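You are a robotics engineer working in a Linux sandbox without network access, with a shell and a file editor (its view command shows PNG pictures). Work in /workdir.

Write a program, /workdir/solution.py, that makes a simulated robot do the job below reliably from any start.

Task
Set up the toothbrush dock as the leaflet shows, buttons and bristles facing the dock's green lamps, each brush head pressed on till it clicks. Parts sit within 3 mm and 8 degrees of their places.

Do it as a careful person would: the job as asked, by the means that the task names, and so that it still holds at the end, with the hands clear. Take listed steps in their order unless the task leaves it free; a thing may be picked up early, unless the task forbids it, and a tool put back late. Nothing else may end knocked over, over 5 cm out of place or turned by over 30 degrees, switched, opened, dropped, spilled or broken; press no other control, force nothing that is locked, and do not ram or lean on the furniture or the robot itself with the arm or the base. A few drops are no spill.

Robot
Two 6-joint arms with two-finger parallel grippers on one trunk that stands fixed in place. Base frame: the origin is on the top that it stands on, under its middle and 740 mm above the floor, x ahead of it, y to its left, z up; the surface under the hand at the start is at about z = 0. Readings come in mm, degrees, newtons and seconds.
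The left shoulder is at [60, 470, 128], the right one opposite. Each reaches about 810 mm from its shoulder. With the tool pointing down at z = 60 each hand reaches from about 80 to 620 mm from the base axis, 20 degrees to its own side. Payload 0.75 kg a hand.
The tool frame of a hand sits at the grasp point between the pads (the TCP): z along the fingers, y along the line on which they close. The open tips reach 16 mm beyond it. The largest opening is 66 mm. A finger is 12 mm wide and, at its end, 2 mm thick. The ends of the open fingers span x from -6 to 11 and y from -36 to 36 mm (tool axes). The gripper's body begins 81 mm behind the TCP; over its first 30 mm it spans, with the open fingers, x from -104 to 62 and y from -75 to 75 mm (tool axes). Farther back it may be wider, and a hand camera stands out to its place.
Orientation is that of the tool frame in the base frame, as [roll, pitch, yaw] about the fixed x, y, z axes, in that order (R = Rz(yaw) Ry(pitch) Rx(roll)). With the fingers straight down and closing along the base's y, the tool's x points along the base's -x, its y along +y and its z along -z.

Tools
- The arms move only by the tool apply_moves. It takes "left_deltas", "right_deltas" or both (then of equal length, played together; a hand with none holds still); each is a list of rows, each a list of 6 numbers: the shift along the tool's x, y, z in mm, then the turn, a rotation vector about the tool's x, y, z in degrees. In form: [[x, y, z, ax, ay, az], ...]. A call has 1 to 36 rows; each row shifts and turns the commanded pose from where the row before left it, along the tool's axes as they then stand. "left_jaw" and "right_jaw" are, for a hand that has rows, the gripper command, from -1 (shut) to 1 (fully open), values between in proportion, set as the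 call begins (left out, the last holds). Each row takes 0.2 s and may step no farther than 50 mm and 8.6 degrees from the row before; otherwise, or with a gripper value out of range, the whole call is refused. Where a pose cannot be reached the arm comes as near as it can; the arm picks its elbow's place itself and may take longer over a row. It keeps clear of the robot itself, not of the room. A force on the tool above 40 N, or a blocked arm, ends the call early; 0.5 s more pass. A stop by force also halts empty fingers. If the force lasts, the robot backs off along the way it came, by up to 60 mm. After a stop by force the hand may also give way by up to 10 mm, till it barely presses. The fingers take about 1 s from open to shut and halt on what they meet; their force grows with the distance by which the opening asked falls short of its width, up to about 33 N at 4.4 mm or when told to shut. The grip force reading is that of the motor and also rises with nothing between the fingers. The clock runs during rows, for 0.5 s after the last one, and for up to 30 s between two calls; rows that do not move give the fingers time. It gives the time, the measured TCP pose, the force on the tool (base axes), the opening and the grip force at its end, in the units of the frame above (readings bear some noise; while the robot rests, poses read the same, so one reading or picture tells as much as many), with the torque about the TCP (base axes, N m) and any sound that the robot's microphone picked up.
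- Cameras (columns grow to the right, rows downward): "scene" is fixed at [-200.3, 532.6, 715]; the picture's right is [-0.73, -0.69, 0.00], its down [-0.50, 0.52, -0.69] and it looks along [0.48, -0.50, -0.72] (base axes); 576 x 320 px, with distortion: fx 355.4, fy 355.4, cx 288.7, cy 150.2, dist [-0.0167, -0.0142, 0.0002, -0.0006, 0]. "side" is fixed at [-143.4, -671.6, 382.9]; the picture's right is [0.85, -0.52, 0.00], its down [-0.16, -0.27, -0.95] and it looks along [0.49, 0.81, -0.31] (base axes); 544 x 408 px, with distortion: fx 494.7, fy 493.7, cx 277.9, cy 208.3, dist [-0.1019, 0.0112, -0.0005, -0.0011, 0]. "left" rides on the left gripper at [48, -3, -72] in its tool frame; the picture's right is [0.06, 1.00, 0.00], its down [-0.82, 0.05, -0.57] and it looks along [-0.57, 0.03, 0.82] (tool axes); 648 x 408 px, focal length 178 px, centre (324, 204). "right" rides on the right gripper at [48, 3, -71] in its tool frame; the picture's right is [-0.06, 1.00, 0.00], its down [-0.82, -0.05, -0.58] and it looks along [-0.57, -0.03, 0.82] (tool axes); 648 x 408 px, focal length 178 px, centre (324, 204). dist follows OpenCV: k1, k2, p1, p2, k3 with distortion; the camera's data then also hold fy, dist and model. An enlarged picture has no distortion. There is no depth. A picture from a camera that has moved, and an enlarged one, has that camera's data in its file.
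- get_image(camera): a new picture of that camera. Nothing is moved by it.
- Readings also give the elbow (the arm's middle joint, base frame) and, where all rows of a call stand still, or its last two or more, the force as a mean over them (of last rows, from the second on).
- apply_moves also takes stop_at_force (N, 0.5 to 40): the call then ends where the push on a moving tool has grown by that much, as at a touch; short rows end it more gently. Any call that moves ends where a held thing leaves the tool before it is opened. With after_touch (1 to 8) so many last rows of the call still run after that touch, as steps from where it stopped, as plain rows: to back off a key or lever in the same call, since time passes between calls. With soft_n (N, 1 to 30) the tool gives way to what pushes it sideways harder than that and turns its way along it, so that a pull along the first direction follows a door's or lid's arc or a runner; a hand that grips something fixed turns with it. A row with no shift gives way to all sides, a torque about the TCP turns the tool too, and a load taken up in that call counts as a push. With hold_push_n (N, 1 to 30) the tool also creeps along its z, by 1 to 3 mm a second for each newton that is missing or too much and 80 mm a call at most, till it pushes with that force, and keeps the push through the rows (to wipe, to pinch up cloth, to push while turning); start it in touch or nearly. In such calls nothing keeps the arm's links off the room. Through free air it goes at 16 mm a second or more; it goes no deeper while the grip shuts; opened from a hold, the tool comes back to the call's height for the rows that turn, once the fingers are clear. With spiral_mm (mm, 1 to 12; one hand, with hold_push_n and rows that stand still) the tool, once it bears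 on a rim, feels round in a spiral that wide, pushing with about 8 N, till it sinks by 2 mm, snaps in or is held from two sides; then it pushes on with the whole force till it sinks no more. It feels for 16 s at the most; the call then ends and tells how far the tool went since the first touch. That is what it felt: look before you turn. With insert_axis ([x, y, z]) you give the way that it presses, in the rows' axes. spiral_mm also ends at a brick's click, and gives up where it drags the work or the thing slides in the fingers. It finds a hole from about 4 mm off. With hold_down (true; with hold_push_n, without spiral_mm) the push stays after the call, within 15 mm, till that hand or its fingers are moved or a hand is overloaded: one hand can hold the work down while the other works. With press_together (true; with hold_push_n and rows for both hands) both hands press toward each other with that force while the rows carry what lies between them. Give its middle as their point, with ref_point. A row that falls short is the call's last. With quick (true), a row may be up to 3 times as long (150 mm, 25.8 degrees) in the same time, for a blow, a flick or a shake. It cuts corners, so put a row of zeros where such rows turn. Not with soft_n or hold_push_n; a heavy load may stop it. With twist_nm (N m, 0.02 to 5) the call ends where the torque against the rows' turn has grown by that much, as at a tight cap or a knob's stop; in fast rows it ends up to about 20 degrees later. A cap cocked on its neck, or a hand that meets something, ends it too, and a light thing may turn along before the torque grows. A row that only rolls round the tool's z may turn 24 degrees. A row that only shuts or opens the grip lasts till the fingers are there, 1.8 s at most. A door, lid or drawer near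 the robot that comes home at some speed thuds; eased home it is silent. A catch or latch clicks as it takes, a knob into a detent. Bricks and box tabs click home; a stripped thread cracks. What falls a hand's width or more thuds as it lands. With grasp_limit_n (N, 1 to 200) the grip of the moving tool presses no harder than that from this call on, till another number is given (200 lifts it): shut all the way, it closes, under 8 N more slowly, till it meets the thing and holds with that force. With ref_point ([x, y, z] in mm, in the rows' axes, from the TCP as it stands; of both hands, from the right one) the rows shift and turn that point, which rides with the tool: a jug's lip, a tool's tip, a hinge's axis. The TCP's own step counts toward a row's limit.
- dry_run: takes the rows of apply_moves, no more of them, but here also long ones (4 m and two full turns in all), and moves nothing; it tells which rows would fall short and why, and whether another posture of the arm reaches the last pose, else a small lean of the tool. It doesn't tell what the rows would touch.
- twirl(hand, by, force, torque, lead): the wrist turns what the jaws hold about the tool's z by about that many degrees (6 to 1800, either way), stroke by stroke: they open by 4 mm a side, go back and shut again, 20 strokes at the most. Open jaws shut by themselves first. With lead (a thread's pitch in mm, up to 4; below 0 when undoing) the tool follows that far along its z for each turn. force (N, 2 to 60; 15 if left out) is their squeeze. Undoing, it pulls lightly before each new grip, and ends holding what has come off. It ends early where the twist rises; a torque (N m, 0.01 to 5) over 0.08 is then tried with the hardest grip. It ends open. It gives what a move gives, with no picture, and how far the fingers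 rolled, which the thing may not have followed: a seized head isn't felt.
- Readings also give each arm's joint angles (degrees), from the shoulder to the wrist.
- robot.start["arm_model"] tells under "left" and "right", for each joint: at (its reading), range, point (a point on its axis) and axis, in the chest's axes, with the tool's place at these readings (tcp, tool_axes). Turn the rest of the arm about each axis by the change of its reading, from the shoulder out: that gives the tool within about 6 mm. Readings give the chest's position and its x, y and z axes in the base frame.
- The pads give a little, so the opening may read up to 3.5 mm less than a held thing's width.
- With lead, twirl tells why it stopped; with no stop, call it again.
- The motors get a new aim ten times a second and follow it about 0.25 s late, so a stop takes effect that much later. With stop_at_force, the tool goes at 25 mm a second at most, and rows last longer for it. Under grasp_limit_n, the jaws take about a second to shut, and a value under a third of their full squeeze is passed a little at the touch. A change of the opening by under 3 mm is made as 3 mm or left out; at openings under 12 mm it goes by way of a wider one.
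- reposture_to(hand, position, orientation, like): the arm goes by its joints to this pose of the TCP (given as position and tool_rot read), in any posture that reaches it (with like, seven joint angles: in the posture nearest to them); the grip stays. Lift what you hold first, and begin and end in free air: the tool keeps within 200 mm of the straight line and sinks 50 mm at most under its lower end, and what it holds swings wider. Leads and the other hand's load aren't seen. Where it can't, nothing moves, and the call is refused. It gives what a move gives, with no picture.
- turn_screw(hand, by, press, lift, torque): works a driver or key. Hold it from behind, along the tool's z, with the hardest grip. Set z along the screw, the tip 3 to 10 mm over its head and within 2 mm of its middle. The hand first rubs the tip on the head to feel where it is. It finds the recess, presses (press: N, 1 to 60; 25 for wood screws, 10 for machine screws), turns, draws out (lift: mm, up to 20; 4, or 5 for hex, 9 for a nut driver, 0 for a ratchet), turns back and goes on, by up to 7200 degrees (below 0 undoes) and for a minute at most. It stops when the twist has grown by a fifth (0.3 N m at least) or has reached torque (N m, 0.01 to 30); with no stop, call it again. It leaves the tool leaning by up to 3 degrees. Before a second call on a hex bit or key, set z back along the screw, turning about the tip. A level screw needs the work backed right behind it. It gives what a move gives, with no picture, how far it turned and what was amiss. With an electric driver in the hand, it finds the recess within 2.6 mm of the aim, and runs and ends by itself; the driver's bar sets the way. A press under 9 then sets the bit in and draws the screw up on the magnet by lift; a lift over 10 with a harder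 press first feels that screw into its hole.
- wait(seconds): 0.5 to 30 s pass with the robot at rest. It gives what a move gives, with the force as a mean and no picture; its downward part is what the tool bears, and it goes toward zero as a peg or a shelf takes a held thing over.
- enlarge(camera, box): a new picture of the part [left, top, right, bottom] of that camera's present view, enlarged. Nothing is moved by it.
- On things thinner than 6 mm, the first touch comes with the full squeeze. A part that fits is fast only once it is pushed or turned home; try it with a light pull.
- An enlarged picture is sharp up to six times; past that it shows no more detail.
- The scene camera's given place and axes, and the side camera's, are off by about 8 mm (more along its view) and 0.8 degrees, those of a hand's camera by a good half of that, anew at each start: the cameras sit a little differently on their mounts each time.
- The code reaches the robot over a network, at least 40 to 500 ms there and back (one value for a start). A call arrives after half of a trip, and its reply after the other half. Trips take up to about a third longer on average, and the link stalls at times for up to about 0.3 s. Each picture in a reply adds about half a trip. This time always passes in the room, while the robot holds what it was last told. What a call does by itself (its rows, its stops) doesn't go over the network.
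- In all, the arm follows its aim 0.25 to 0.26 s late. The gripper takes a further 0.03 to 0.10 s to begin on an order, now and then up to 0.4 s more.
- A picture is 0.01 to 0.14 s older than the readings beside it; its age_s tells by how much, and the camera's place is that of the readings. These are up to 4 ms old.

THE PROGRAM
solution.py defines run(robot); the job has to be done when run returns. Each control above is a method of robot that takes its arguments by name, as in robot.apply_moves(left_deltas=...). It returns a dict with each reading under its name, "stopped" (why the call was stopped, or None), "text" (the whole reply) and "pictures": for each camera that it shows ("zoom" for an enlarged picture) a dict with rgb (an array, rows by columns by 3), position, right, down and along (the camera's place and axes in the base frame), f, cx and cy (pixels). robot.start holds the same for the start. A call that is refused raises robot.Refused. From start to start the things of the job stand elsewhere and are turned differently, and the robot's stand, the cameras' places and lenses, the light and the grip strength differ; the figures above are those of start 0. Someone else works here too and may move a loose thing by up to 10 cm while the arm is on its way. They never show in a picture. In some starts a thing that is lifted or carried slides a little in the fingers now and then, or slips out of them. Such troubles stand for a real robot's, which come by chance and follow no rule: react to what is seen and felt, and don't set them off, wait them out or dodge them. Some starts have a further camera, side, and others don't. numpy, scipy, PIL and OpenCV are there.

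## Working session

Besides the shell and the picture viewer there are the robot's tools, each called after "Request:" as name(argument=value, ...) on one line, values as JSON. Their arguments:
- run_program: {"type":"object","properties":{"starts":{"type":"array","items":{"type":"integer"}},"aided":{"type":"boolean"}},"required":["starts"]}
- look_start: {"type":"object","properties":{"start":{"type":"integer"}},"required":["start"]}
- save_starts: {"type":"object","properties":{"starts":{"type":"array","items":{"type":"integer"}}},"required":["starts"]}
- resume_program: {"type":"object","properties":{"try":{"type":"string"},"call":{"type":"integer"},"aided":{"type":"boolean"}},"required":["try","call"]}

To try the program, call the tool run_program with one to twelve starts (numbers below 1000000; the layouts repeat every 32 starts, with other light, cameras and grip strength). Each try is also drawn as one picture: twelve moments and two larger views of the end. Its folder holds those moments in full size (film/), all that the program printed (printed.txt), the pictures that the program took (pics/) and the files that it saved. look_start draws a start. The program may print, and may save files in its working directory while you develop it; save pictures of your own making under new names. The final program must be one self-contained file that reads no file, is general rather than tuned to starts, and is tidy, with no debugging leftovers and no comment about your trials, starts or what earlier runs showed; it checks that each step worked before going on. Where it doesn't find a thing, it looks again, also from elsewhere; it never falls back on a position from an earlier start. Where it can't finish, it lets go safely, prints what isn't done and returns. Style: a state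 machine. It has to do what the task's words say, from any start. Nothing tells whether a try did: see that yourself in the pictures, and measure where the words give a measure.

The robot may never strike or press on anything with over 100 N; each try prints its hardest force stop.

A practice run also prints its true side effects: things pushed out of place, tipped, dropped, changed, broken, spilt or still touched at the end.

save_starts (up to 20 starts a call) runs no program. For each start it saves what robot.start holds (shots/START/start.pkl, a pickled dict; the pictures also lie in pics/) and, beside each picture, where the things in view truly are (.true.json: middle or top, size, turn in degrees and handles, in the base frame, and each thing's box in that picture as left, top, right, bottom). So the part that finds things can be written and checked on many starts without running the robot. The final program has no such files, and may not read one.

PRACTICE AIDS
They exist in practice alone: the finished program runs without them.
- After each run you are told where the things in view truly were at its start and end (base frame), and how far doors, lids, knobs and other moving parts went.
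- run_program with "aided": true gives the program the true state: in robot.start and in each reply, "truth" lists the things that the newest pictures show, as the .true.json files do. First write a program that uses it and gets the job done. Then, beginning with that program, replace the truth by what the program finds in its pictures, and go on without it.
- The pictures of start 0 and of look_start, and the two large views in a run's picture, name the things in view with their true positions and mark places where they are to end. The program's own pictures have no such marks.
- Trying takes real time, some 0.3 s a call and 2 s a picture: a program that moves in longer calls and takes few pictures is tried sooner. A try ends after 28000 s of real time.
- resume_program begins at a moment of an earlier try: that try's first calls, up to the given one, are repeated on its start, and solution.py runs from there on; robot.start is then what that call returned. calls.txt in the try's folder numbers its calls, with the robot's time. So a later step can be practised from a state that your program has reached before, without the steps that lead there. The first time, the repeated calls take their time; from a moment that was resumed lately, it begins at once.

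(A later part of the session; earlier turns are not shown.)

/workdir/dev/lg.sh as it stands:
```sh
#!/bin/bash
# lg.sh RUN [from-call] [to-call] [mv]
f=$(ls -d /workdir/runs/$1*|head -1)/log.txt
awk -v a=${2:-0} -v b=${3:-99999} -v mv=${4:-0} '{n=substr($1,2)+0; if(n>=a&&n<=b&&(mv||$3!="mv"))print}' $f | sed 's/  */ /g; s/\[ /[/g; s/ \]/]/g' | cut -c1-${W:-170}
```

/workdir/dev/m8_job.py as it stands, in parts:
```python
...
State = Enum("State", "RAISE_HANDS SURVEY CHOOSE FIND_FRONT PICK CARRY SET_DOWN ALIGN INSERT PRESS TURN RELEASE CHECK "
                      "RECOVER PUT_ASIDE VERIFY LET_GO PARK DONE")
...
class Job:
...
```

Request:
run_program(starts=[1000,1001,1002,1003,1004,1005,1006,1007,1008,1009])

```text
start 1000: the program ran to its end; ended at 1100 s after 658 calls; force stops 0; side effects: none; picture: runs/044_start1000/film.png
truly, at the start (base frame, mm): toothbrush dock middle [234.0, 188.0, 21.0], turned -154.0 degrees; drip tray middle [198.0, 412.0, 8.0], turned 75.0 degrees; pink toothbrush handle middle [355.0, 360.0, 93.0], turned -85.0 degrees; yellow name ring middle [417.0, -68.0, 5.0], turned 10.0 degrees; black toothbrush handle middle [376.0, 488.0, 93.0], turned -121.0 degrees; green name ring middle [154.0, -14.0, 5.0], turned -56.0 degrees; teal toothbrush handle middle [366.0, 424.0, 93.0], turned -91.0 degrees; orange name ring middle [363.0, 58.0, 5.0], turned 23.0 degrees; brush head middle [296.0, -119.0, 50.0], turned -82.0 degrees; brush head middle [304.0, -173.0, 50.0], turned -82.0 degrees; brush head middle [312.0, -228.0, 50.0], turned -82.0 degrees; peg board middle [306.0, -173.0, 14.0], turned -82.0 degrees; handle block middle [366.0, 424.0, 12.0], turned -99.0 degrees; leaflet middle [560.0,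 135.0, 133.0], turned -88.0 degrees
truly, at the end (base frame, mm): toothbrush dock middle [234.0, 188.0, 21.0], turned -154.0 degrees; drip tray middle [237.0, 183.0, 32.0], turned 26.0 degrees; pink toothbrush handle middle [291.0, 210.0, 116.0], turned -154.0 degrees; yellow name ring middle [291.0, 211.0, 173.0], turned 13.0 degrees; black toothbrush handle middle [237.0, 183.0, 116.0], turned -153.0 degrees; green name ring middle [236.0, 183.0, 173.0], turned -88.0 degrees; teal toothbrush handle middle [183.0, 158.0, 116.0], turned -154.0 degrees; orange name ring middle [183.0, 158.0, 173.0], turned 3.0 degrees; brush head middle [182.0, 160.0, 215.0], turned -150.0 degrees; brush head middle [290.0, 212.0, 215.0], turned -154.0 degrees; brush head middle [236.0, 185.0, 215.0], turned -152.0 degrees; handle block middle [364.0, 425.0, 12.0], turned -99.0 degrees; peg board middle [303.0, -172.0, 14.0], turned -83.0 degrees
The dock is set up.

start 1001: the program ran to its end; ended at 744 s after 489 calls; force stops 0; side effects: none; picture: runs/044_start1001/film.png
truly, at the start (base frame, mm): toothbrush dock middle [280.0, 88.0, 21.0], turned -163.0 degrees; drip tray middle [191.0, 251.0, 8.0], turned -20.0 degrees; pink toothbrush handle middle [192.0, 402.0, 93.0], turned -107.0 degrees; yellow name ring middle [389.0, -245.0, 5.0], turned -45.0 degrees; black toothbrush handle middle [259.0, 514.0, 93.0], turned -143.0 degrees; green name ring middle [234.0, -224.0, 5.0], turned 119.0 degrees; teal toothbrush handle middle [225.0, 457.0, 93.0], turned -112.0 degrees; orange name ring middle [449.0, 29.0, 5.0], turned -147.0 degrees; brush head middle [401.0, -55.0, 50.0], turned -93.0 degrees; brush head middle [398.0, -110.0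, 50.0], turned -93.0 degrees; brush head middle [395.0, -165.0, 50.0], turned -93.0 degrees; handle block middle [225.0, 458.0, 12.0], turned -121.0 degrees; peg board middle [400.0, -110.0, 14.0], turned -93.0 degrees; leaflet middle [599.0, 264.0, 133.0], turned -93.0 degrees
truly, at the end (base frame, mm): toothbrush dock middle [280.0, 88.0, 21.0], turned -163.0 degrees; drip tray middle [339.0, 100.0, 32.0], turned 17.0 degrees; pink toothbrush handle middle [339.0, 100.0, 116.0], turned -163.0 degrees; yellow name ring middle [339.0, 101.0, 173.0], turned -36.0 degrees; black toothbrush handle middle [282.0, 83.0, 116.0], turned -162.0 degrees; green name ring middle [282.0, 82.0, 173.0], turned -120.0 degrees; teal toothbrush handle middle [224.0, 65.0, 114.0], turned -163.0 degrees; orange name ring middle [224.0, 65.0, 171.0], turned 92.0 degrees; brush head middle [224.0, 67.0, 213.0], turned -162.0 degrees; brush head middle [339.0, 102.0, 215.0], turned -163.0 degrees; brush head middle [281.0, 85.0, 215.0], turned -161.0 degrees; handle block middle [223.0, 458.0, 12.0], turned -121.0 degrees
The dock is set up.

start 1002: the program ran to its end; ended at 863 s after 597 calls; force stops 0; side effects: none; picture: runs/044_start1002/film.png
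truly, at the start (base frame, mm): toothbrush dock middle [127.0, -212.0, 21.0], turned -83.0 degrees; drip tray middle [358.0, 85.0, 8.0], turned -121.0 degrees; pink toothbrush handle middle [411.0, 252.0, 93.0], turned -88.0 degrees; yellow name ring middle [217.0, -175.0, 5.0], turned -28.0 degrees; black toothbrush handle middle [439.0, 379.0, 93.0], turned -124.0 degrees; green name ring middle [216.0, -244.0, 5.0], turned -14.0 degrees; teal toothbrush handle middle [425.0, 316.0, 93.0], turned -94.0 degrees; orange name ring middle [296.0, -163.0, 5.0], turned 91.0 degrees; brush head middle [386.0, -68.0, 50.0], turned -87.0 degrees; brush head middle [389.0, -123.0, 50.0], turned -87.0 degrees; brush head middle [391.0, -178.0, 50.0], turned -87.0 degrees; handle block middle [425.0, 316.0, 12.0], turned -102.0 degrees; peg board middle [391.0, -123.0, 14.0], turned -87.0 degrees; leaflet middle [593.0, -34.0, 133.0], turned -93.0 degrees
truly, at the end (base frame, mm): toothbrush dock middle [127.0, -212.0, 21.0], turned -83.0 degrees; drip tray middle [133.0, -211.0, 32.0], turned -83.0 degrees; pink toothbrush handle middle [125.0, -152.0, 116.0], turned -79.0 degrees; yellow name ring middle [125.0, -152.0, 173.0], turned -87.0 degrees; black toothbrush handle middle [132.0, -211.0, 116.0], turned -83.0 degrees; green name ring middle [132.0, -211.0, 173.0], turned -46.0 degrees; teal toothbrush handle middle [140.0, -271.0, 116.0], turned -83.0 degrees; orange name ring middle [140.0, -271.0, 173.0], turned 98.0 degrees; brush head middle [138.0, -271.0, 215.0], turned -83.0 degrees; brush head middle [123.0, -152.0, 215.0], turned -87.0 degrees; brush head middle [130.0, -211.0, 215.0], turned -85.0 degrees; handle block middle [423.0, 317.0, 12.0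], turned -103.0 degrees
The dock is set up.

start 1003: the program ran to its end; ended at 798 s after 489 calls; force stops 0; side effects: none; picture: runs/044_start1003/film.png
truly, at the start (base frame, mm): toothbrush dock middle [354.0, 120.0, 21.0], turned 102.0 degrees; drip tray middle [226.0, 398.0, 8.0], turned -158.0 degrees; pink toothbrush handle middle [420.0, 346.0, 93.0], turned -90.0 degrees; yellow name ring middle [242.0, 46.0, 5.0], turned -36.0 degrees; black toothbrush handle middle [453.0, 472.0, 93.0], turned -126.0 degrees; green name ring middle [407.0, -261.0, 5.0], turned -85.0 degrees; teal toothbrush handle middle [437.0, 409.0, 93.0], turned -96.0 degrees; orange name ring middle [230.0, -96.0, 5.0], turned 0.0 degrees; brush head middle [373.0, -51.0, 50.0], turned -107.0 degrees; brush head middle [356.0, -103.0, 50.0], turned -107.0 degrees; brush head middle [340.0, -156.0, 50.0], turned -107.0 degrees; peg board middle [358.0, -104.0, 14.0], turned -107.0 degrees; handle block middle [437.0, 409.0, 12.0], turned -104.0 degrees; leaflet middle [591.0, 57.0, 133.0], turned -82.0 degrees
truly, at the end (base frame, mm): toothbrush dock middle [354.0, 120.0, 21.0], turned 102.0 degrees; drip tray middle [349.0, 119.0, 32.0], turned -78.0 degrees; pink toothbrush handle middle [361.0, 61.0, 116.0], turned 103.0 degrees; yellow name ring middle [361.0, 61.0, 173.0], turned -65.0 degrees; black toothbrush handle middle [349.0, 119.0, 116.0], turned 103.0 degrees; green name ring middle [349.0, 119.0, 173.0], turned -73.0 degrees; teal toothbrush handle middle [337.0, 178.0, 116.0], turned 102.0 degrees; orange name ring middle [337.0, 178.0, 173.0], turned -88.0 degrees; brush head middle [339.0, 178.0, 215.0], turned 101.0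 degrees; brush head middle [363.0, 61.0, 215.0], turned 102.0 degrees; brush head middle [351.0, 119.0, 215.0], turned 102.0 degrees; handle block middle [435.0, 410.0, 12.0], turned -105.0 degrees
The dock is set up.

start 1004: the program ran to its end; ended at 878 s after 507 calls; force stops 0; side effects: none; picture: runs/044_start1004/film.png
truly, at the start (base frame, mm): toothbrush dock middle [139.0, -116.0, 21.0], turned -95.0 degrees; drip tray middle [74.0, 175.0, 8.0], turned 169.0 degrees; pink toothbrush handle middle [374.0, 89.0, 93.0], turned -68.0 degrees; yellow name ring middle [412.0, -16.0, 5.0], turned -175.0 degrees; black toothbrush handle middle [357.0, 218.0, 93.0], turned -104.0 degrees; green name ring middle [278.0, 89.0, 5.0], turned 65.0 degrees; teal toothbrush handle middle [366.0, 153.0, 93.0], turned -74.0 degrees; orange name ring middle [137.0, -275.0, 5.0], turned -174.0 degrees; brush head middle [242.0, -109.0, 50.0], turned -95.0 degrees; brush head middle [237.0, -164.0, 50.0], turned -95.0 degrees; brush head middle [231.0, -218.0, 50.0], turned -95.0 degrees; handle block middle [366.0, 153.0, 12.0], turned -82.0 degrees; leaflet middle [547.0, 44.0, 133.0], turned -91.0 degrees; peg board middle [239.0, -164.0, 14.0], turned -95.0 degrees
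truly, at the end (base frame, mm): toothbrush dock middle [139.0, -116.0, 21.0], turned -95.0 degrees; drip tray middle [145.0, -115.0, 32.0], turned -95.0 degrees; pink toothbrush handle middle [149.0, -57.0, 116.0], turned -93.0 degrees; yellow name ring middle [149.0, -57.0, 173.0], turned -15.0 degrees; black toothbrush handle middle [144.0, -117.0, 116.0], turned -93.0 degrees; green name ring middle [144.0, -117.0, 173.0], turned 162.0 degrees; teal toothbrush handle middle [140.0, -176.0, 116.0], turned -94.0 degrees; orange name ring middle [140.0, -176.0, 173.0], turned -109.0 degrees; brush head middle [147.0, -57.0, 215.0], turned -93.0 degrees; brush head middle [138.0, -176.0, 215.0], turned -95.0 degrees; brush head middle [142.0, -116.0, 215.0], turned -93.0 degrees; peg board middle [236.0, -167.0, 14.0], turned -96.0 degrees; handle block middle [366.0, 155.0, 12.0], turned -82.0 degrees
The dock is set up.

start 1005: the program ran to its end; ended at 834 s after 588 calls; force stops 0; side effects: none; picture: runs/044_start1005/film.png
truly, at the start (base frame, mm): toothbrush dock middle [226.0, -66.0, 21.0], turned -53.0 degrees; drip tray middle [352.0, 526.0, 8.0], turned -15.0 degrees; pink toothbrush handle middle [473.0, 199.0, 93.0], turned -51.0 degrees; yellow name ring middle [575.0, -236.0, 5.0], turned 92.0 degrees; black toothbrush handle middle [417.0, 316.0, 93.0], turned -87.0 degrees; green name ring middle [422.0, 122.0, 5.0], turned -45.0 degrees; teal toothbrush handle middle [445.0, 258.0, 93.0], turned -57.0 degrees; orange name ring middle [409.0, -87.0, 5.0], turned 67.0 degrees; brush head middle [504.0, -44.0, 50.0], turned -90.0 degrees; brush head middle [504.0, -99.0, 50.0], turned -90.0 degrees; brush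 head middle [504.0, -154.0, 50.0], turned -90.0 degrees; peg board middle [506.0, -99.0, 14.0], turned -90.0 degrees; leaflet middle [662.0, 67.0, 133.0], turned -89.0 degrees; handle block middle [445.0, 258.0, 12.0], turned -65.0 degrees
truly, at the end (base frame, mm): toothbrush dock middle [226.0, -66.0, 21.0], turned -53.0 degrees; drip tray middle [194.0, -15.0, 32.0], turned 127.0 degrees; pink toothbrush handle middle [194.0, -16.0, 116.0], turned -51.0 degrees; yellow name ring middle [194.0, -16.0, 173.0], turned 152.0 degrees; black toothbrush handle middle [230.0, -63.0, 116.0], turned -55.0 degrees; green name ring middle [230.0, -63.0, 173.0], turned -119.0 degrees; teal toothbrush handle middle [267.0, -111.0, 114.0], turned -54.0 degrees; orange name ring middle [267.0, -110.0, 171.0], turned 63.0 degrees; brush head middle [265.0, -112.0, 213.0], turned -53.0 degrees; brush head middle [193.0, -17.0, 215.0], turned -50.0 degrees; brush head middle [228.0, -64.0, 215.0], turned -53.0 degrees; handle block middle [445.0, 258.0, 12.0], turned -65.0 degrees
The dock is set up.

start 1006: the program ran to its end; ended at 818 s after 473 calls; force stops 0; side effects: none; picture: runs/044_start1006/film.png
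truly, at the start (base frame, mm): toothbrush dock middle [173.0, 139.0, 21.0], turned 128.0 degrees; drip tray middle [226.0, 358.0, 8.0], turned -68.0 degrees; pink toothbrush handle middle [360.0, 290.0, 93.0], turned -100.0 degrees; yellow name ring middle [415.0, 125.0, 5.0], turned 113.0 degrees; black toothbrush handle middle [413.0, 409.0, 93.0], turned -136.0 degrees; green name ring middle [365.0, 50.0, 5.0], turned -96.0 degrees; teal toothbrush handle middle [386.0, 350.0, 93.0], turned -106.0 degrees; orange name ring middle [360.0, 2.0, 5.0], turned -59.0 degrees; brush head middle [249.0, -94.0, 50.0], turned -86.0 degrees; brush head middle [253.0, -149.0, 50.0], turned -86.0 degrees; brush head middle [257.0, -204.0, 50.0], turned -86.0 degrees; handle block middle [386.0, 350.0, 12.0], turned -114.0 degrees; peg board middle [255.0, -149.0, 14.0], turned -86.0 degrees
truly, at the end (base frame, mm): toothbrush dock middle [173.0, 139.0, 21.0], turned 128.0 degrees; drip tray middle [170.0, 136.0, 32.0], turned -52.0 degrees; pink toothbrush handle middle [207.0, 88.0, 116.0], turned 128.0 degrees; yellow name ring middle [207.0, 88.0, 173.0], turned 101.0 degrees; black toothbrush handle middle [170.0, 136.0, 116.0], turned 128.0 degrees; green name ring middle [170.0, 135.0, 173.0], turned -40.0 degrees; teal toothbrush handle middle [132.0, 183.0, 116.0], turned 128.0 degrees; orange name ring middle [132.0, 182.0, 173.0], turned 138.0 degrees; brush head middle [208.0, 90.0, 215.0], turned 129.0 degrees; brush head middle [134.0, 184.0, 215.0], turned 127.0 degrees; brush head middle [171.0, 137.0, 215.0], turned 127.0 degrees; handle block middle [385.0, 351.0, 12.0], turned -114.0 degrees; peg board middle [254.0, -154.0, 14.0], turned -86.0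 degrees
The dock is set up.

start 1007: the program ran to its end; ended at 895 s after 529 calls; force stops 0; side effects: none; picture: runs/044_start1007/film.png
truly, at the start (base frame, mm): toothbrush dock middle [186.0, 90.0, 21.0], turned 13.0 degrees; drip tray middle [397.0, 287.0, 8.0], turned 82.0 degrees; pink toothbrush handle middle [486.0, 104.0, 93.0], turned -86.0 degrees; yellow name ring middle [181.0, -218.0, 5.0], turned -108.0 degrees; black toothbrush handle middle [508.0, 232.0, 93.0], turned -122.0 degrees; green name ring middle [403.0, -230.0, 5.0], turned 80.0 degrees; teal toothbrush handle middle [497.0, 168.0, 93.0], turned -92.0 degrees; orange name ring middle [425.0, -6.0, 5.0], turned -107.0 degrees; brush head middle [287.0, -119.0, 50.0], turned -83.0 degrees; brush head middle [294.0, -174.0, 50.0], turned -83.0 degrees; brush head middle [301.0, -228.0, 50.0], turned -83.0 degrees; peg board middle [296.0, -174.0, 14.0], turned -83.0 degrees; handle block middle [497.0, 168.0, 12.0], turned -100.0 degrees; leaflet middle [672.0, -70.0, 133.0], turned -88.0 degrees
truly, at the end (base frame, mm): toothbrush dock middle [186.0, 90.0, 21.0], turned 13.0 degrees; drip tray middle [186.0, 94.0, 32.0], turned 13.0 degrees; pink toothbrush handle middle [127.0, 82.0, 116.0], turned 11.0 degrees; yellow name ring middle [126.0, 81.0, 173.0], turned -54.0 degrees; black toothbrush handle middle [185.0, 95.0, 116.0], turned 15.0 degrees; green name ring middle [184.0, 95.0, 173.0], turned -50.0 degrees; teal toothbrush handle middle [243.0, 109.0, 116.0], turned 12.0 degrees; orange name ring middle [244.0, 109.0, 173.0], turned -13.0 degrees; brush head middle [244.0, 107.0, 215.0], turned 12.0 degrees; brush head middle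 [186.0, 94.0, 215.0], turned 17.0 degrees; brush head middle [127.0, 80.0, 215.0], turned 12.0 degrees; peg board middle [294.0, -180.0, 14.0], turned -83.0 degrees
The dock is set up.

start 1008: the program ran to its end; ended at 1216 s after 645 calls; force stops 0; side effects: none; picture: runs/044_start1008/film.png
truly, at the start (base frame, mm): toothbrush dock middle [505.0, 56.0, 21.0], turned 90.0 degrees; drip tray middle [190.0, -148.0, 8.0], turned -19.0 degrees; pink toothbrush handle middle [329.0, 103.0, 93.0], turned -104.0 degrees; yellow name ring middle [304.0, -311.0, 5.0], turned 120.0 degrees; black toothbrush handle middle [391.0, 218.0, 93.0], turned -140.0 degrees; green name ring middle [337.0, -51.0, 5.0], turned 133.0 degrees; teal toothbrush handle middle [360.0, 160.0, 93.0], turned -110.0 degrees; orange name ring middle [206.0, -405.0, 5.0], turned 128.0 degrees; brush head middle [480.0, -181.0, 50.0], turned -70.0 degrees; brush head middle [499.0, -233.0, 50.0], turned -70.0 degrees; brush head middle [517.0, -285.0, 50.0], turned -70.0 degrees; handle block middle [360.0, 160.0, 12.0], turned -118.0 degrees
truly, at the end (base frame, mm): toothbrush dock middle [505.0, 56.0, 21.0], turned 90.0 degrees; drip tray middle [500.0, 57.0, 32.0], turned -90.0 degrees; pink toothbrush handle middle [500.0, -4.0, 116.0], turned 90.0 degrees; yellow name ring middle [500.0, -4.0, 173.0], turned 4.0 degrees; black toothbrush handle middle [499.0, 56.0, 116.0], turned 91.0 degrees; green name ring middle [499.0, 56.0, 173.0], turned -155.0 degrees; teal toothbrush handle middle [499.0, 116.0, 116.0], turned 91.0 degrees; orange name ring middle [499.0, 116.0, 173.0], turned -71.0 degrees; brush head middle [501.0, 56.0, 215.0],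 turned 93.0 degrees; brush head middle [502.0, -4.0, 215.0], turned 92.0 degrees; brush head middle [501.0, 116.0, 215.0], turned 90.0 degrees; handle block middle [359.0, 161.0, 12.0], turned -119.0 degrees
The dock is set up.

start 1009: the program ran to its end; ended at 833 s after 541 calls; force stops 0; side effects: none; picture: runs/044_start1009/film.png
truly, at the start (base frame, mm): toothbrush dock middle [110.0, 126.0, 21.0], turned -178.0 degrees; drip tray middle [-102.0, 254.0, 8.0], turned -151.0 degrees; pink toothbrush handle middle [299.0, 283.0, 93.0], turned -41.0 degrees; yellow name ring middle [-37.0, -207.0, 5.0], turned -47.0 degrees; black toothbrush handle middle [225.0, 390.0, 93.0], turned -77.0 degrees; green name ring middle [69.0, -271.0, 5.0], turned -16.0 degrees; teal toothbrush handle middle [262.0, 337.0, 93.0], turned -47.0 degrees; orange name ring middle [185.0, -43.0, 5.0], turned -167.0 degrees; brush head middle [255.0, -134.0, 50.0], turned -97.0 degrees; brush head middle [249.0, -188.0, 50.0], turned -97.0 degrees; brush head middle [242.0, -243.0, 50.0], turned -97.0 degrees; handle block middle [262.0, 337.0, 12.0], turned -55.0 degrees; peg board middle [250.0, -188.0, 14.0], turned -97.0 degrees; leaflet middle [472.0, 92.0, 133.0], turned -91.0 degrees
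truly, at the end (base frame, mm): toothbrush dock middle [109.0, 126.0, 21.0], turned -178.0 degrees; drip tray middle [109.0, 120.0, 32.0], turned -179.0 degrees; pink toothbrush handle middle [170.0, 123.0, 116.0], turned -179.0 degrees; yellow name ring middle [169.0, 123.0, 173.0], turned -63.0 degrees; black toothbrush handle middle [110.0, 120.0, 116.0], turned -177.0 degrees; green name ring middle [109.0, 120.0, 173.0], turned -63.0 degrees; teal toothbrush handle middle [49.0, 119.0, 116.0], turned -178.0 degrees; orange name ring middle [49.0, 119.0, 173.0], turned -163.0 degrees; brush head middle [110.0, 122.0, 215.0], turned -178.0 degrees; brush head middle [49.0, 121.0, 215.0], turned -178.0 degrees; brush head middle [169.0, 125.0, 215.0], turned -179.0 degrees; handle block middle [261.0, 337.0, 12.0], turned -55.0 degrees; peg board middle [248.0, -192.0, 14.0], turned -97.0 degrees
The dock is set up.
```

View /workdir/runs/044_start1001/film.png

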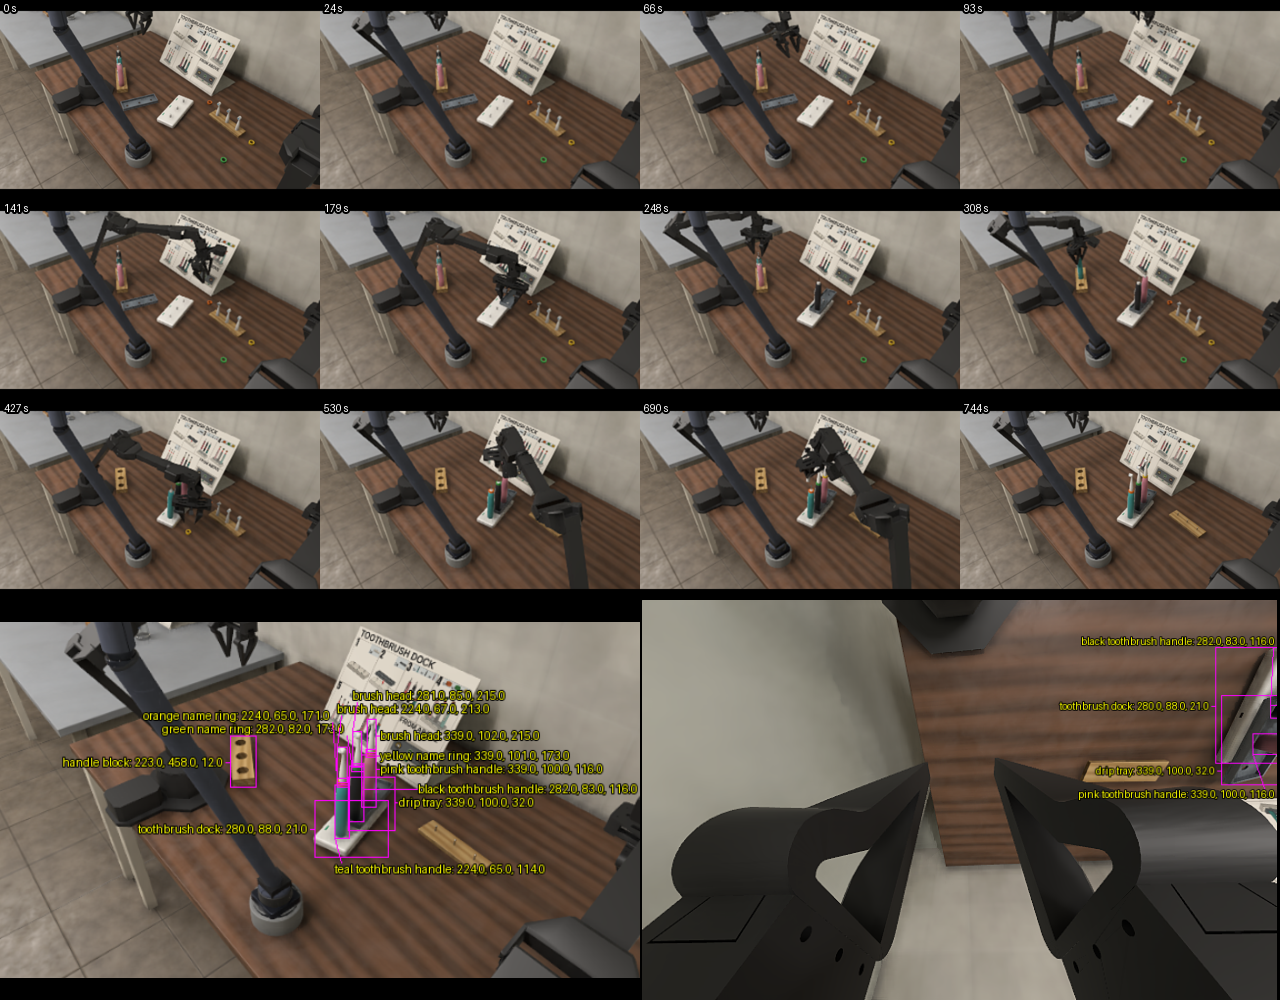

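```bash
cd /workdir/runs/044_start1001; ls; ls pics | wc -l; sed -n 70,135p calls.txt | cut -c1-170
```

```text
calls.txt
film
film.png
pics
printed.txt
solution.py
346
70 133.6 s enlarge
71 137.1 s apply_moves
72 141.0 s apply_moves
73 141.1 s enlarge
74 145.7 s apply_moves
75 148.5 s apply_moves
76 148.6 s enlarge
77 152.2 s apply_moves
78 152.3 s enlarge
79 154.9 s apply_moves
80 155.0 s enlarge
81 159.8 s apply_moves
82 162.6 s apply_moves
83 162.7 s enlarge
84 164.9 s apply_moves
85 166.4 s apply_moves
86 166.6 s enlarge
87 167.2 s enlarge
88 170.1 s apply_moves
89 170.2 s enlarge
90 172.2 s apply_moves
91 174.4 s apply_moves
92 174.5 s enlarge
93 177.5 s apply_moves
94 179.0 s apply_moves
95 179.3 s enlarge
96 179.9 s enlarge
97 181.4 s apply_moves
98 182.9 s apply_moves
99 184.3 s apply_moves
100 185.9 s apply_moves
101 186.1 s enlarge
102 188.2 s apply_moves
103 189.9 s apply_moves
104 190.0 s enlarge
105 192.0 s apply_moves
106 193.0 s apply_moves
107 194.4 s apply_moves
108 195.5 s apply_moves
109 196.5 s apply_moves
110 198.3 s apply_moves
111 200.3 s apply_moves
112 200.7 s enlarge
113 201.3 s enlarge
114 206.4 s apply_moves
115 206.6 s enlarge
116 209.3 s apply_moves
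117 209.4 s enlarge
118 211.8 s apply_moves
119 213.2 s apply_moves
120 213.3 s enlarge
121 215.4 s apply_moves
122 217.6 s apply_moves
123 217.7 s enlarge
124 222.9 s apply_moves
125 223.1 s enlarge
126 223.7 s enlarge
127 225.4 s apply_moves
128 226.8 s apply_moves
129 228.4 s apply_moves
130 230.1 s apply_moves
131 230.2 s enlarge
132 230.5 s enlarge
133 231.8 s apply_moves
134 232.8 s apply_moves
135 234.0 s apply_moves
```

```bash
cd /workdir/dev; python3 build.py; cat > x7.py <<'EOF'
_old_choose = Job.choose
def _choose(self):
    if self.steps[1].done: return State.PARK
    return _old_choose(self)
Job.choose = _choose
EOF
python3 build.py x7.py; ls /workdir/runs/044_start1001/pics | sed -n 48,75p | tr '\n' ' '
```

```text
2548 lines
2554 lines
061_zoom.png 065_zoom.json 065_zoom.png 069_zoom.json 069_zoom.png 073_zoom.json 073_zoom.png 075_zoom.json 075_zoom.png 078_zoom.json 078_zoom.png 080_zoom.json 080_zoom.png 083_zoom.json 083_zoom.png 087_zoom.json 087_zoom.png 089_zoom.json 089_zoom.png 093_zoom.json 093_zoom.png 097_zoom.json 097_zoom.png 099_zoom.json 099_zoom.png 101_zoom.json 101_zoom.png 105_zoom.json 
```

Request:
run_program(starts=[1001,1005], aided=true)

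```text
start 1001: the program ran to its end; ended at 253 s after 149 calls; force stops 0; side effects: none; picture: runs/045_start1001/film.png
truly, at the start (base frame, mm): toothbrush dock middle [280.0, 88.0, 21.0], turned -163.0 degrees; drip tray middle [191.0, 251.0, 8.0], turned -20.0 degrees; pink toothbrush handle middle [192.0, 402.0, 93.0], turned -107.0 degrees; yellow name ring middle [389.0, -245.0, 5.0], turned -45.0 degrees; black toothbrush handle middle [259.0, 514.0, 93.0], turned -143.0 degrees; green name ring middle [234.0, -224.0, 5.0], turned 119.0 degrees; teal toothbrush handle middle [225.0, 457.0, 93.0], turned -112.0 degrees; orange name ring middle [449.0, 29.0, 5.0], turned -147.0 degrees; brush head middle [401.0, -55.0, 50.0], turned -93.0 degrees; brush head middle [398.0, -110.0, 50.0], turned -93.0 degrees; brush head middle [395.0, -165.0, 50.0], turned -93.0 degrees; handle block middle [225.0, 458.0, 12.0], turned -121.0 degrees; peg board middle [400.0, -110.0, 14.0], turned -93.0 degrees; leaflet middle [599.0, 264.0, 133.0], turned -93.0 degrees
truly, at the end (base frame, mm): toothbrush dock middle [280.0, 88.0, 21.0], turned -163.0 degrees; drip tray middle [282.0, 82.0, 32.0], turned 17.0 degrees; pink toothbrush handle middle [192.0, 402.0, 93.0], turned -107.0 degrees; yellow name ring middle [389.0, -245.0, 5.0], turned -45.0 degrees; black toothbrush handle middle [281.0, 83.0, 116.0], turned -162.0 degrees; green name ring middle [234.0, -224.0, 5.0], turned 119.0 degrees; teal toothbrush handle middle [225.0, 457.0, 93.0], turned -112.0 degrees; orange name ring middle [449.0, 29.0, 5.0], turned -147.0 degrees; brush head middle [401.0, -55.0, 50.0], turned -93.0 degrees; brush head middle [398.0, -110.0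, 50.0], turned -93.0 degrees; brush head middle [395.0, -165.0, 50.0], turned -93.0 degrees; handle block middle [225.0, 458.0, 12.0], turned -121.0 degrees
Not in place: pink handle, teal handle, green ring, yellow ring, orange ring, brush head 1, brush head 2, brush head 3

start 1005: the program ran to its end; ended at 315 s after 192 calls; force stops 0; side effects: none; picture: runs/045_start1005/film.png
truly, at the start (base frame, mm): toothbrush dock middle [226.0, -66.0, 21.0], turned -53.0 degrees; drip tray middle [352.0, 526.0, 8.0], turned -15.0 degrees; pink toothbrush handle middle [473.0, 199.0, 93.0], turned -51.0 degrees; yellow name ring middle [575.0, -236.0, 5.0], turned 92.0 degrees; black toothbrush handle middle [417.0, 316.0, 93.0], turned -87.0 degrees; green name ring middle [422.0, 122.0, 5.0], turned -45.0 degrees; teal toothbrush handle middle [445.0, 258.0, 93.0], turned -57.0 degrees; orange name ring middle [409.0, -87.0, 5.0], turned 67.0 degrees; brush head middle [504.0, -44.0, 50.0], turned -90.0 degrees; brush head middle [504.0, -99.0, 50.0], turned -90.0 degrees; brush head middle [504.0, -154.0, 50.0], turned -90.0 degrees; peg board middle [506.0, -99.0, 14.0], turned -90.0 degrees; leaflet middle [662.0, 67.0, 133.0], turned -89.0 degrees; handle block middle [445.0, 258.0, 12.0], turned -65.0 degrees
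truly, at the end (base frame, mm): toothbrush dock middle [226.0, -66.0, 21.0], turned -53.0 degrees; drip tray middle [231.0, -62.0, 32.0], turned -53.0 degrees; pink toothbrush handle middle [472.0, 199.0, 93.0], turned -51.0 degrees; yellow name ring middle [575.0, -236.0, 5.0], turned 92.0 degrees; black toothbrush handle middle [230.0, -63.0, 116.0], turned -54.0 degrees; green name ring middle [422.0, 122.0, 5.0], turned -45.0 degrees; teal toothbrush handle middle [444.0, 258.0, 93.0], turned -57.0 degrees; orange name ring middle [409.0, -87.0, 5.0], turned 67.0 degrees; brush head middle [504.0, -44.0, 50.0], turned -90.0 degrees; brush head middle [504.0, -99.0, 50.0], turned -90.0 degrees; brush head middle [504.0, -154.0, 50.0], turned -90.0 degrees; handle block middle [444.0, 258.0, 12.0], turned -65.0 degrees
Not in place: pink handle, teal handle, green ring, yellow ring, orange ring, brush head 1, brush head 2, brush head 3
```

```bash
cd /workdir/dev; cat > mo.py <<'EOF'
import sys,glob,cv2,numpy as np
run=sys.argv[1]; a,b=int(sys.argv[2]),int(sys.argv[3])
fs=sorted(glob.glob(f'/workdir/runs/{run}*/pics/*.png'))
import os
fs=[f for f in fs if a<=int(os.path.basename(f)[:3])<=b]
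tiles=[]
for f in fs:
    im=cv2.resize(cv2.imread(f),(400,252)); cv2.putText(im,os.path.basename(f),(4,16),0,0.5,(0,255,255),1); tiles.append(im)
while len(tiles)%4: tiles.append(np.zeros_like(tiles[0]))
cv2.imwrite('/tmp/a.png',np.vstack([np.hstack(tiles[i:i+4]) for i in range(0,len(tiles),4)])); print(len(fs))
EOF
ls /workdir/runs/044_start1001/pics | grep png | sed -n 20,60p | tr '\n' ' '; python3 mo.py 044_start1001 78 135
```

```text
049_zoom.png 053_zoom.png 056_zoom.png 058_zoom.png 061_zoom.png 065_zoom.png 069_zoom.png 073_zoom.png 075_zoom.png 078_zoom.png 080_zoom.png 083_zoom.png 087_zoom.png 089_zoom.png 093_zoom.png 097_zoom.png 099_zoom.png 101_zoom.png 105_zoom.png 108_zoom.png 109_zoom.png 112_zoom.png 115_zoom.png 118_zoom.png 120_zoom.png 125_zoom.png 129_zoom.png 138_zoom.png 139_zoom.png 141_zoom.png 143_zoom.png 147_zoom.png 150_zoom.png 153_zoom.png 154_zoom.png 159_zoom.png 160_zoom.png 169_zoom.png 170_zoom.png 172_zoom.png 173_zoom.png 18
```

View /tmp/a.png

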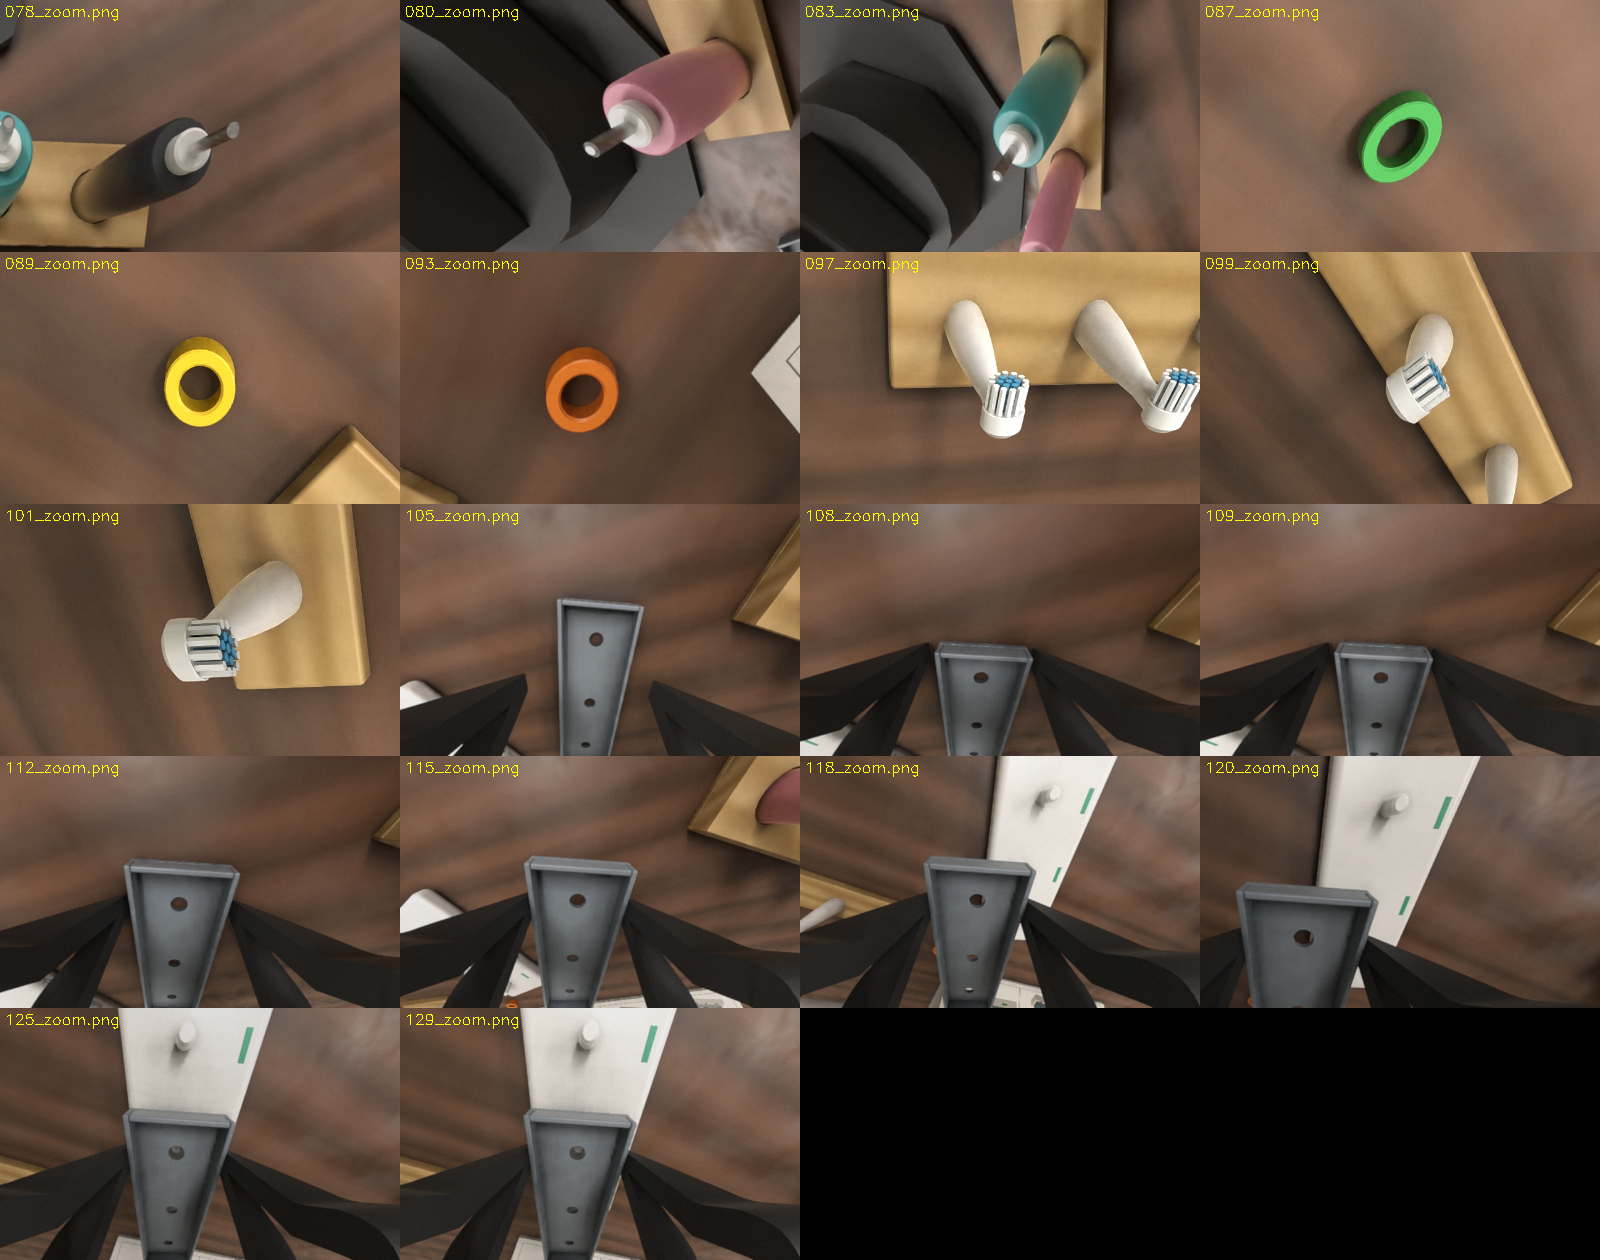

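```bash
cd /workdir/dev; python3 mo.py 044_start1001 65 76; cp /tmp/a.png /tmp/b.png; python3 mo.py 044_start1005 69 145; cat /workdir/runs/044_start1001/pics/105_zoom.json | cut -c1-600; W=170 ./lg.sh 045_start1001 48 112 | grep -i "tray" | cut -c1-200 | head -30
```

```text
4
28
{"position": [149.5, 261.1, 151.5], "right": [0.2156, 0.9765, -0.004], "down": [0.8143, -0.1775, 0.5527], "along": [0.539, -0.1224, -0.8334], "f": 281.8, "cx": 304.2, "cy": 322.1, "age_s": 0.047}
[57 t108] guesses drip tray [(1.53, array([189., 256., 0., 0., 0., 162.])), (1.07, array([224., 242., 0., 0., 0., 162.])), (0.5, array([147., 270., 0., 0., 0., 162.]))]
[59 t112] fit 12 drip tray l share 0.99 n 311 miss 0.33 sur 0.8 f 762 moved [-6.75 3.48 -0.63 0.19 0.02 -1.06] true [191.0, 251.0, 8.0] -20 tilt=0 foot_top_z=[0.0, 16.0]
[80 t157] survey drip tray [194.3 250.6 -0.6] 160.9 0.2 off [3.4 -0.4] -179.1
[80 t157] PLAN drip tray left cost 11.3 lean 0 q [-58. -3. 137. -2. 46. -41.] spot None
[80 t157] STATE PICK drip tray real 70 cpu 20
[83 t165] fit 22 drip tray l share 1.00 n 270 miss 0.34 sur 0.7 f 282 moved [0.18 -0.09 -0.51 0.08 0.28 -0.06] true [191.0, 251.0, 8.0] -20 tilt=0 foot_top_z=[0.0, 16.0]
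[86 t168] fit 23 drip tray l share 1.00 n 251 miss 0.37 sur 0.7 f 230 moved [0.42 -0.2 -0.43 -0.06 0.23 -0.] true [191.0, 251.0, 8.0] -20 tilt=0 foot_top_z=[0.0, 16.0]
[89 t172] fit 24 drip tray l share 0.96 n 234 miss 0.42 sur 0.4 f 223 moved [-0.35 -0.09 0.01 0.07 0.03 -0.1] true [192.0, 253.0, 67.0] -19 tilt=0 foot_top_z=[59.0, 75.0]
[89 t172] fit 25 drip tray l share 0.97 n 235 miss 0.42 sur 0.2 f 223 moved [-0.36 -0.07 0.02 0.31 0.02 -0.1] true [192.0, 253.0, 67.0] -19 tilt=0 foot_top_z=[59.0, 75.0]
[89 t172] STATE CARRY drip tray real 76 cpu 21
[90 t175] STATE ALIGN drip tray real 78 cpu 21
[92 t176] fit 26 drip tray l share 0.89 n 217 miss 0.41 sur 0.4 f 223 moved [-0.07 -0.09 -0.07 0.2 -0.02 -0.03] true [296.0, 37.0, 90.0] 17 tilt=1 foot_top_z=[81.0, 99.0]
[92 t176] fit 27 drip tray l share 0.91 n 221 miss 0.43 sur 0.5 f 223 moved [-0.07 -0.02 -0.02 0.95 -0.01 -0.03] true [296.0, 37.0, 90.0] 17 tilt=1 foot_top_z=[81.0, 99.0
[100 t186] fit 29 drip tray l share 0.96 n 234 miss 0.56 sur 0.4 f 223 moved [0.09 -0.07 0.24 -0.2 -0.02 0.02] true [281.0, 82.0, 55.0] 17 tilt=0 foot_top_z=[47.0, 63.0]
[100 t186] fit 30 drip tray l share 0.96 n 234 miss 0.55 sur 0.2 f 223 moved [0.09 -0.09 0.24 -0.43 -0.01 0.02] true [281.0, 82.0, 55.0] 17 tilt=0 foot_top_z=[47.0, 63.0]
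[103 t190] fit 31 drip tray l share 0.95 n 231 miss 0.51 sur 0.3 f 223 moved [-0.02 0.08 -0.22 0.14 0.14 -0.01] true [281.0, 82.0, 53.0] 17 tilt=0 foot_top_z=[45.0, 62.0]
[103 t190] fit 32 drip tray l share 0.95 n 232 miss 0.51 sur 0.2 f 223 moved [-0.02 0.09 -0.22 0.33 0.14 -0.01] true [281.0, 82.0, 53.0] 17 tilt=0 foot_top_z=[45.0, 62.0]
[106 t194] fit 33 drip tray l share 0.97 n 235 miss 0.41 sur 0.1 f 223 moved [-0. -0.02 0.07 -0.05 -0.04 0.01] true [281.0, 83.0, 55.0] 17 tilt=0 foot_top_z=[47.0, 63.0]
[106 t194] fit 34 drip tray l share 0.97 n 235 miss 0.41 sur 0.1 f 223 moved [-0. -0.03 0.06 -0.11 -0.04 0.01] true [281.0, 83.0, 55.0] 17 tilt=0 foot_top_z=[47.0, 63.0]
[106 t194] STATE INSERT drip tray real 89 cpu 22
[110 t199] STATE RELEASE drip tray real 92 cpu 22
```

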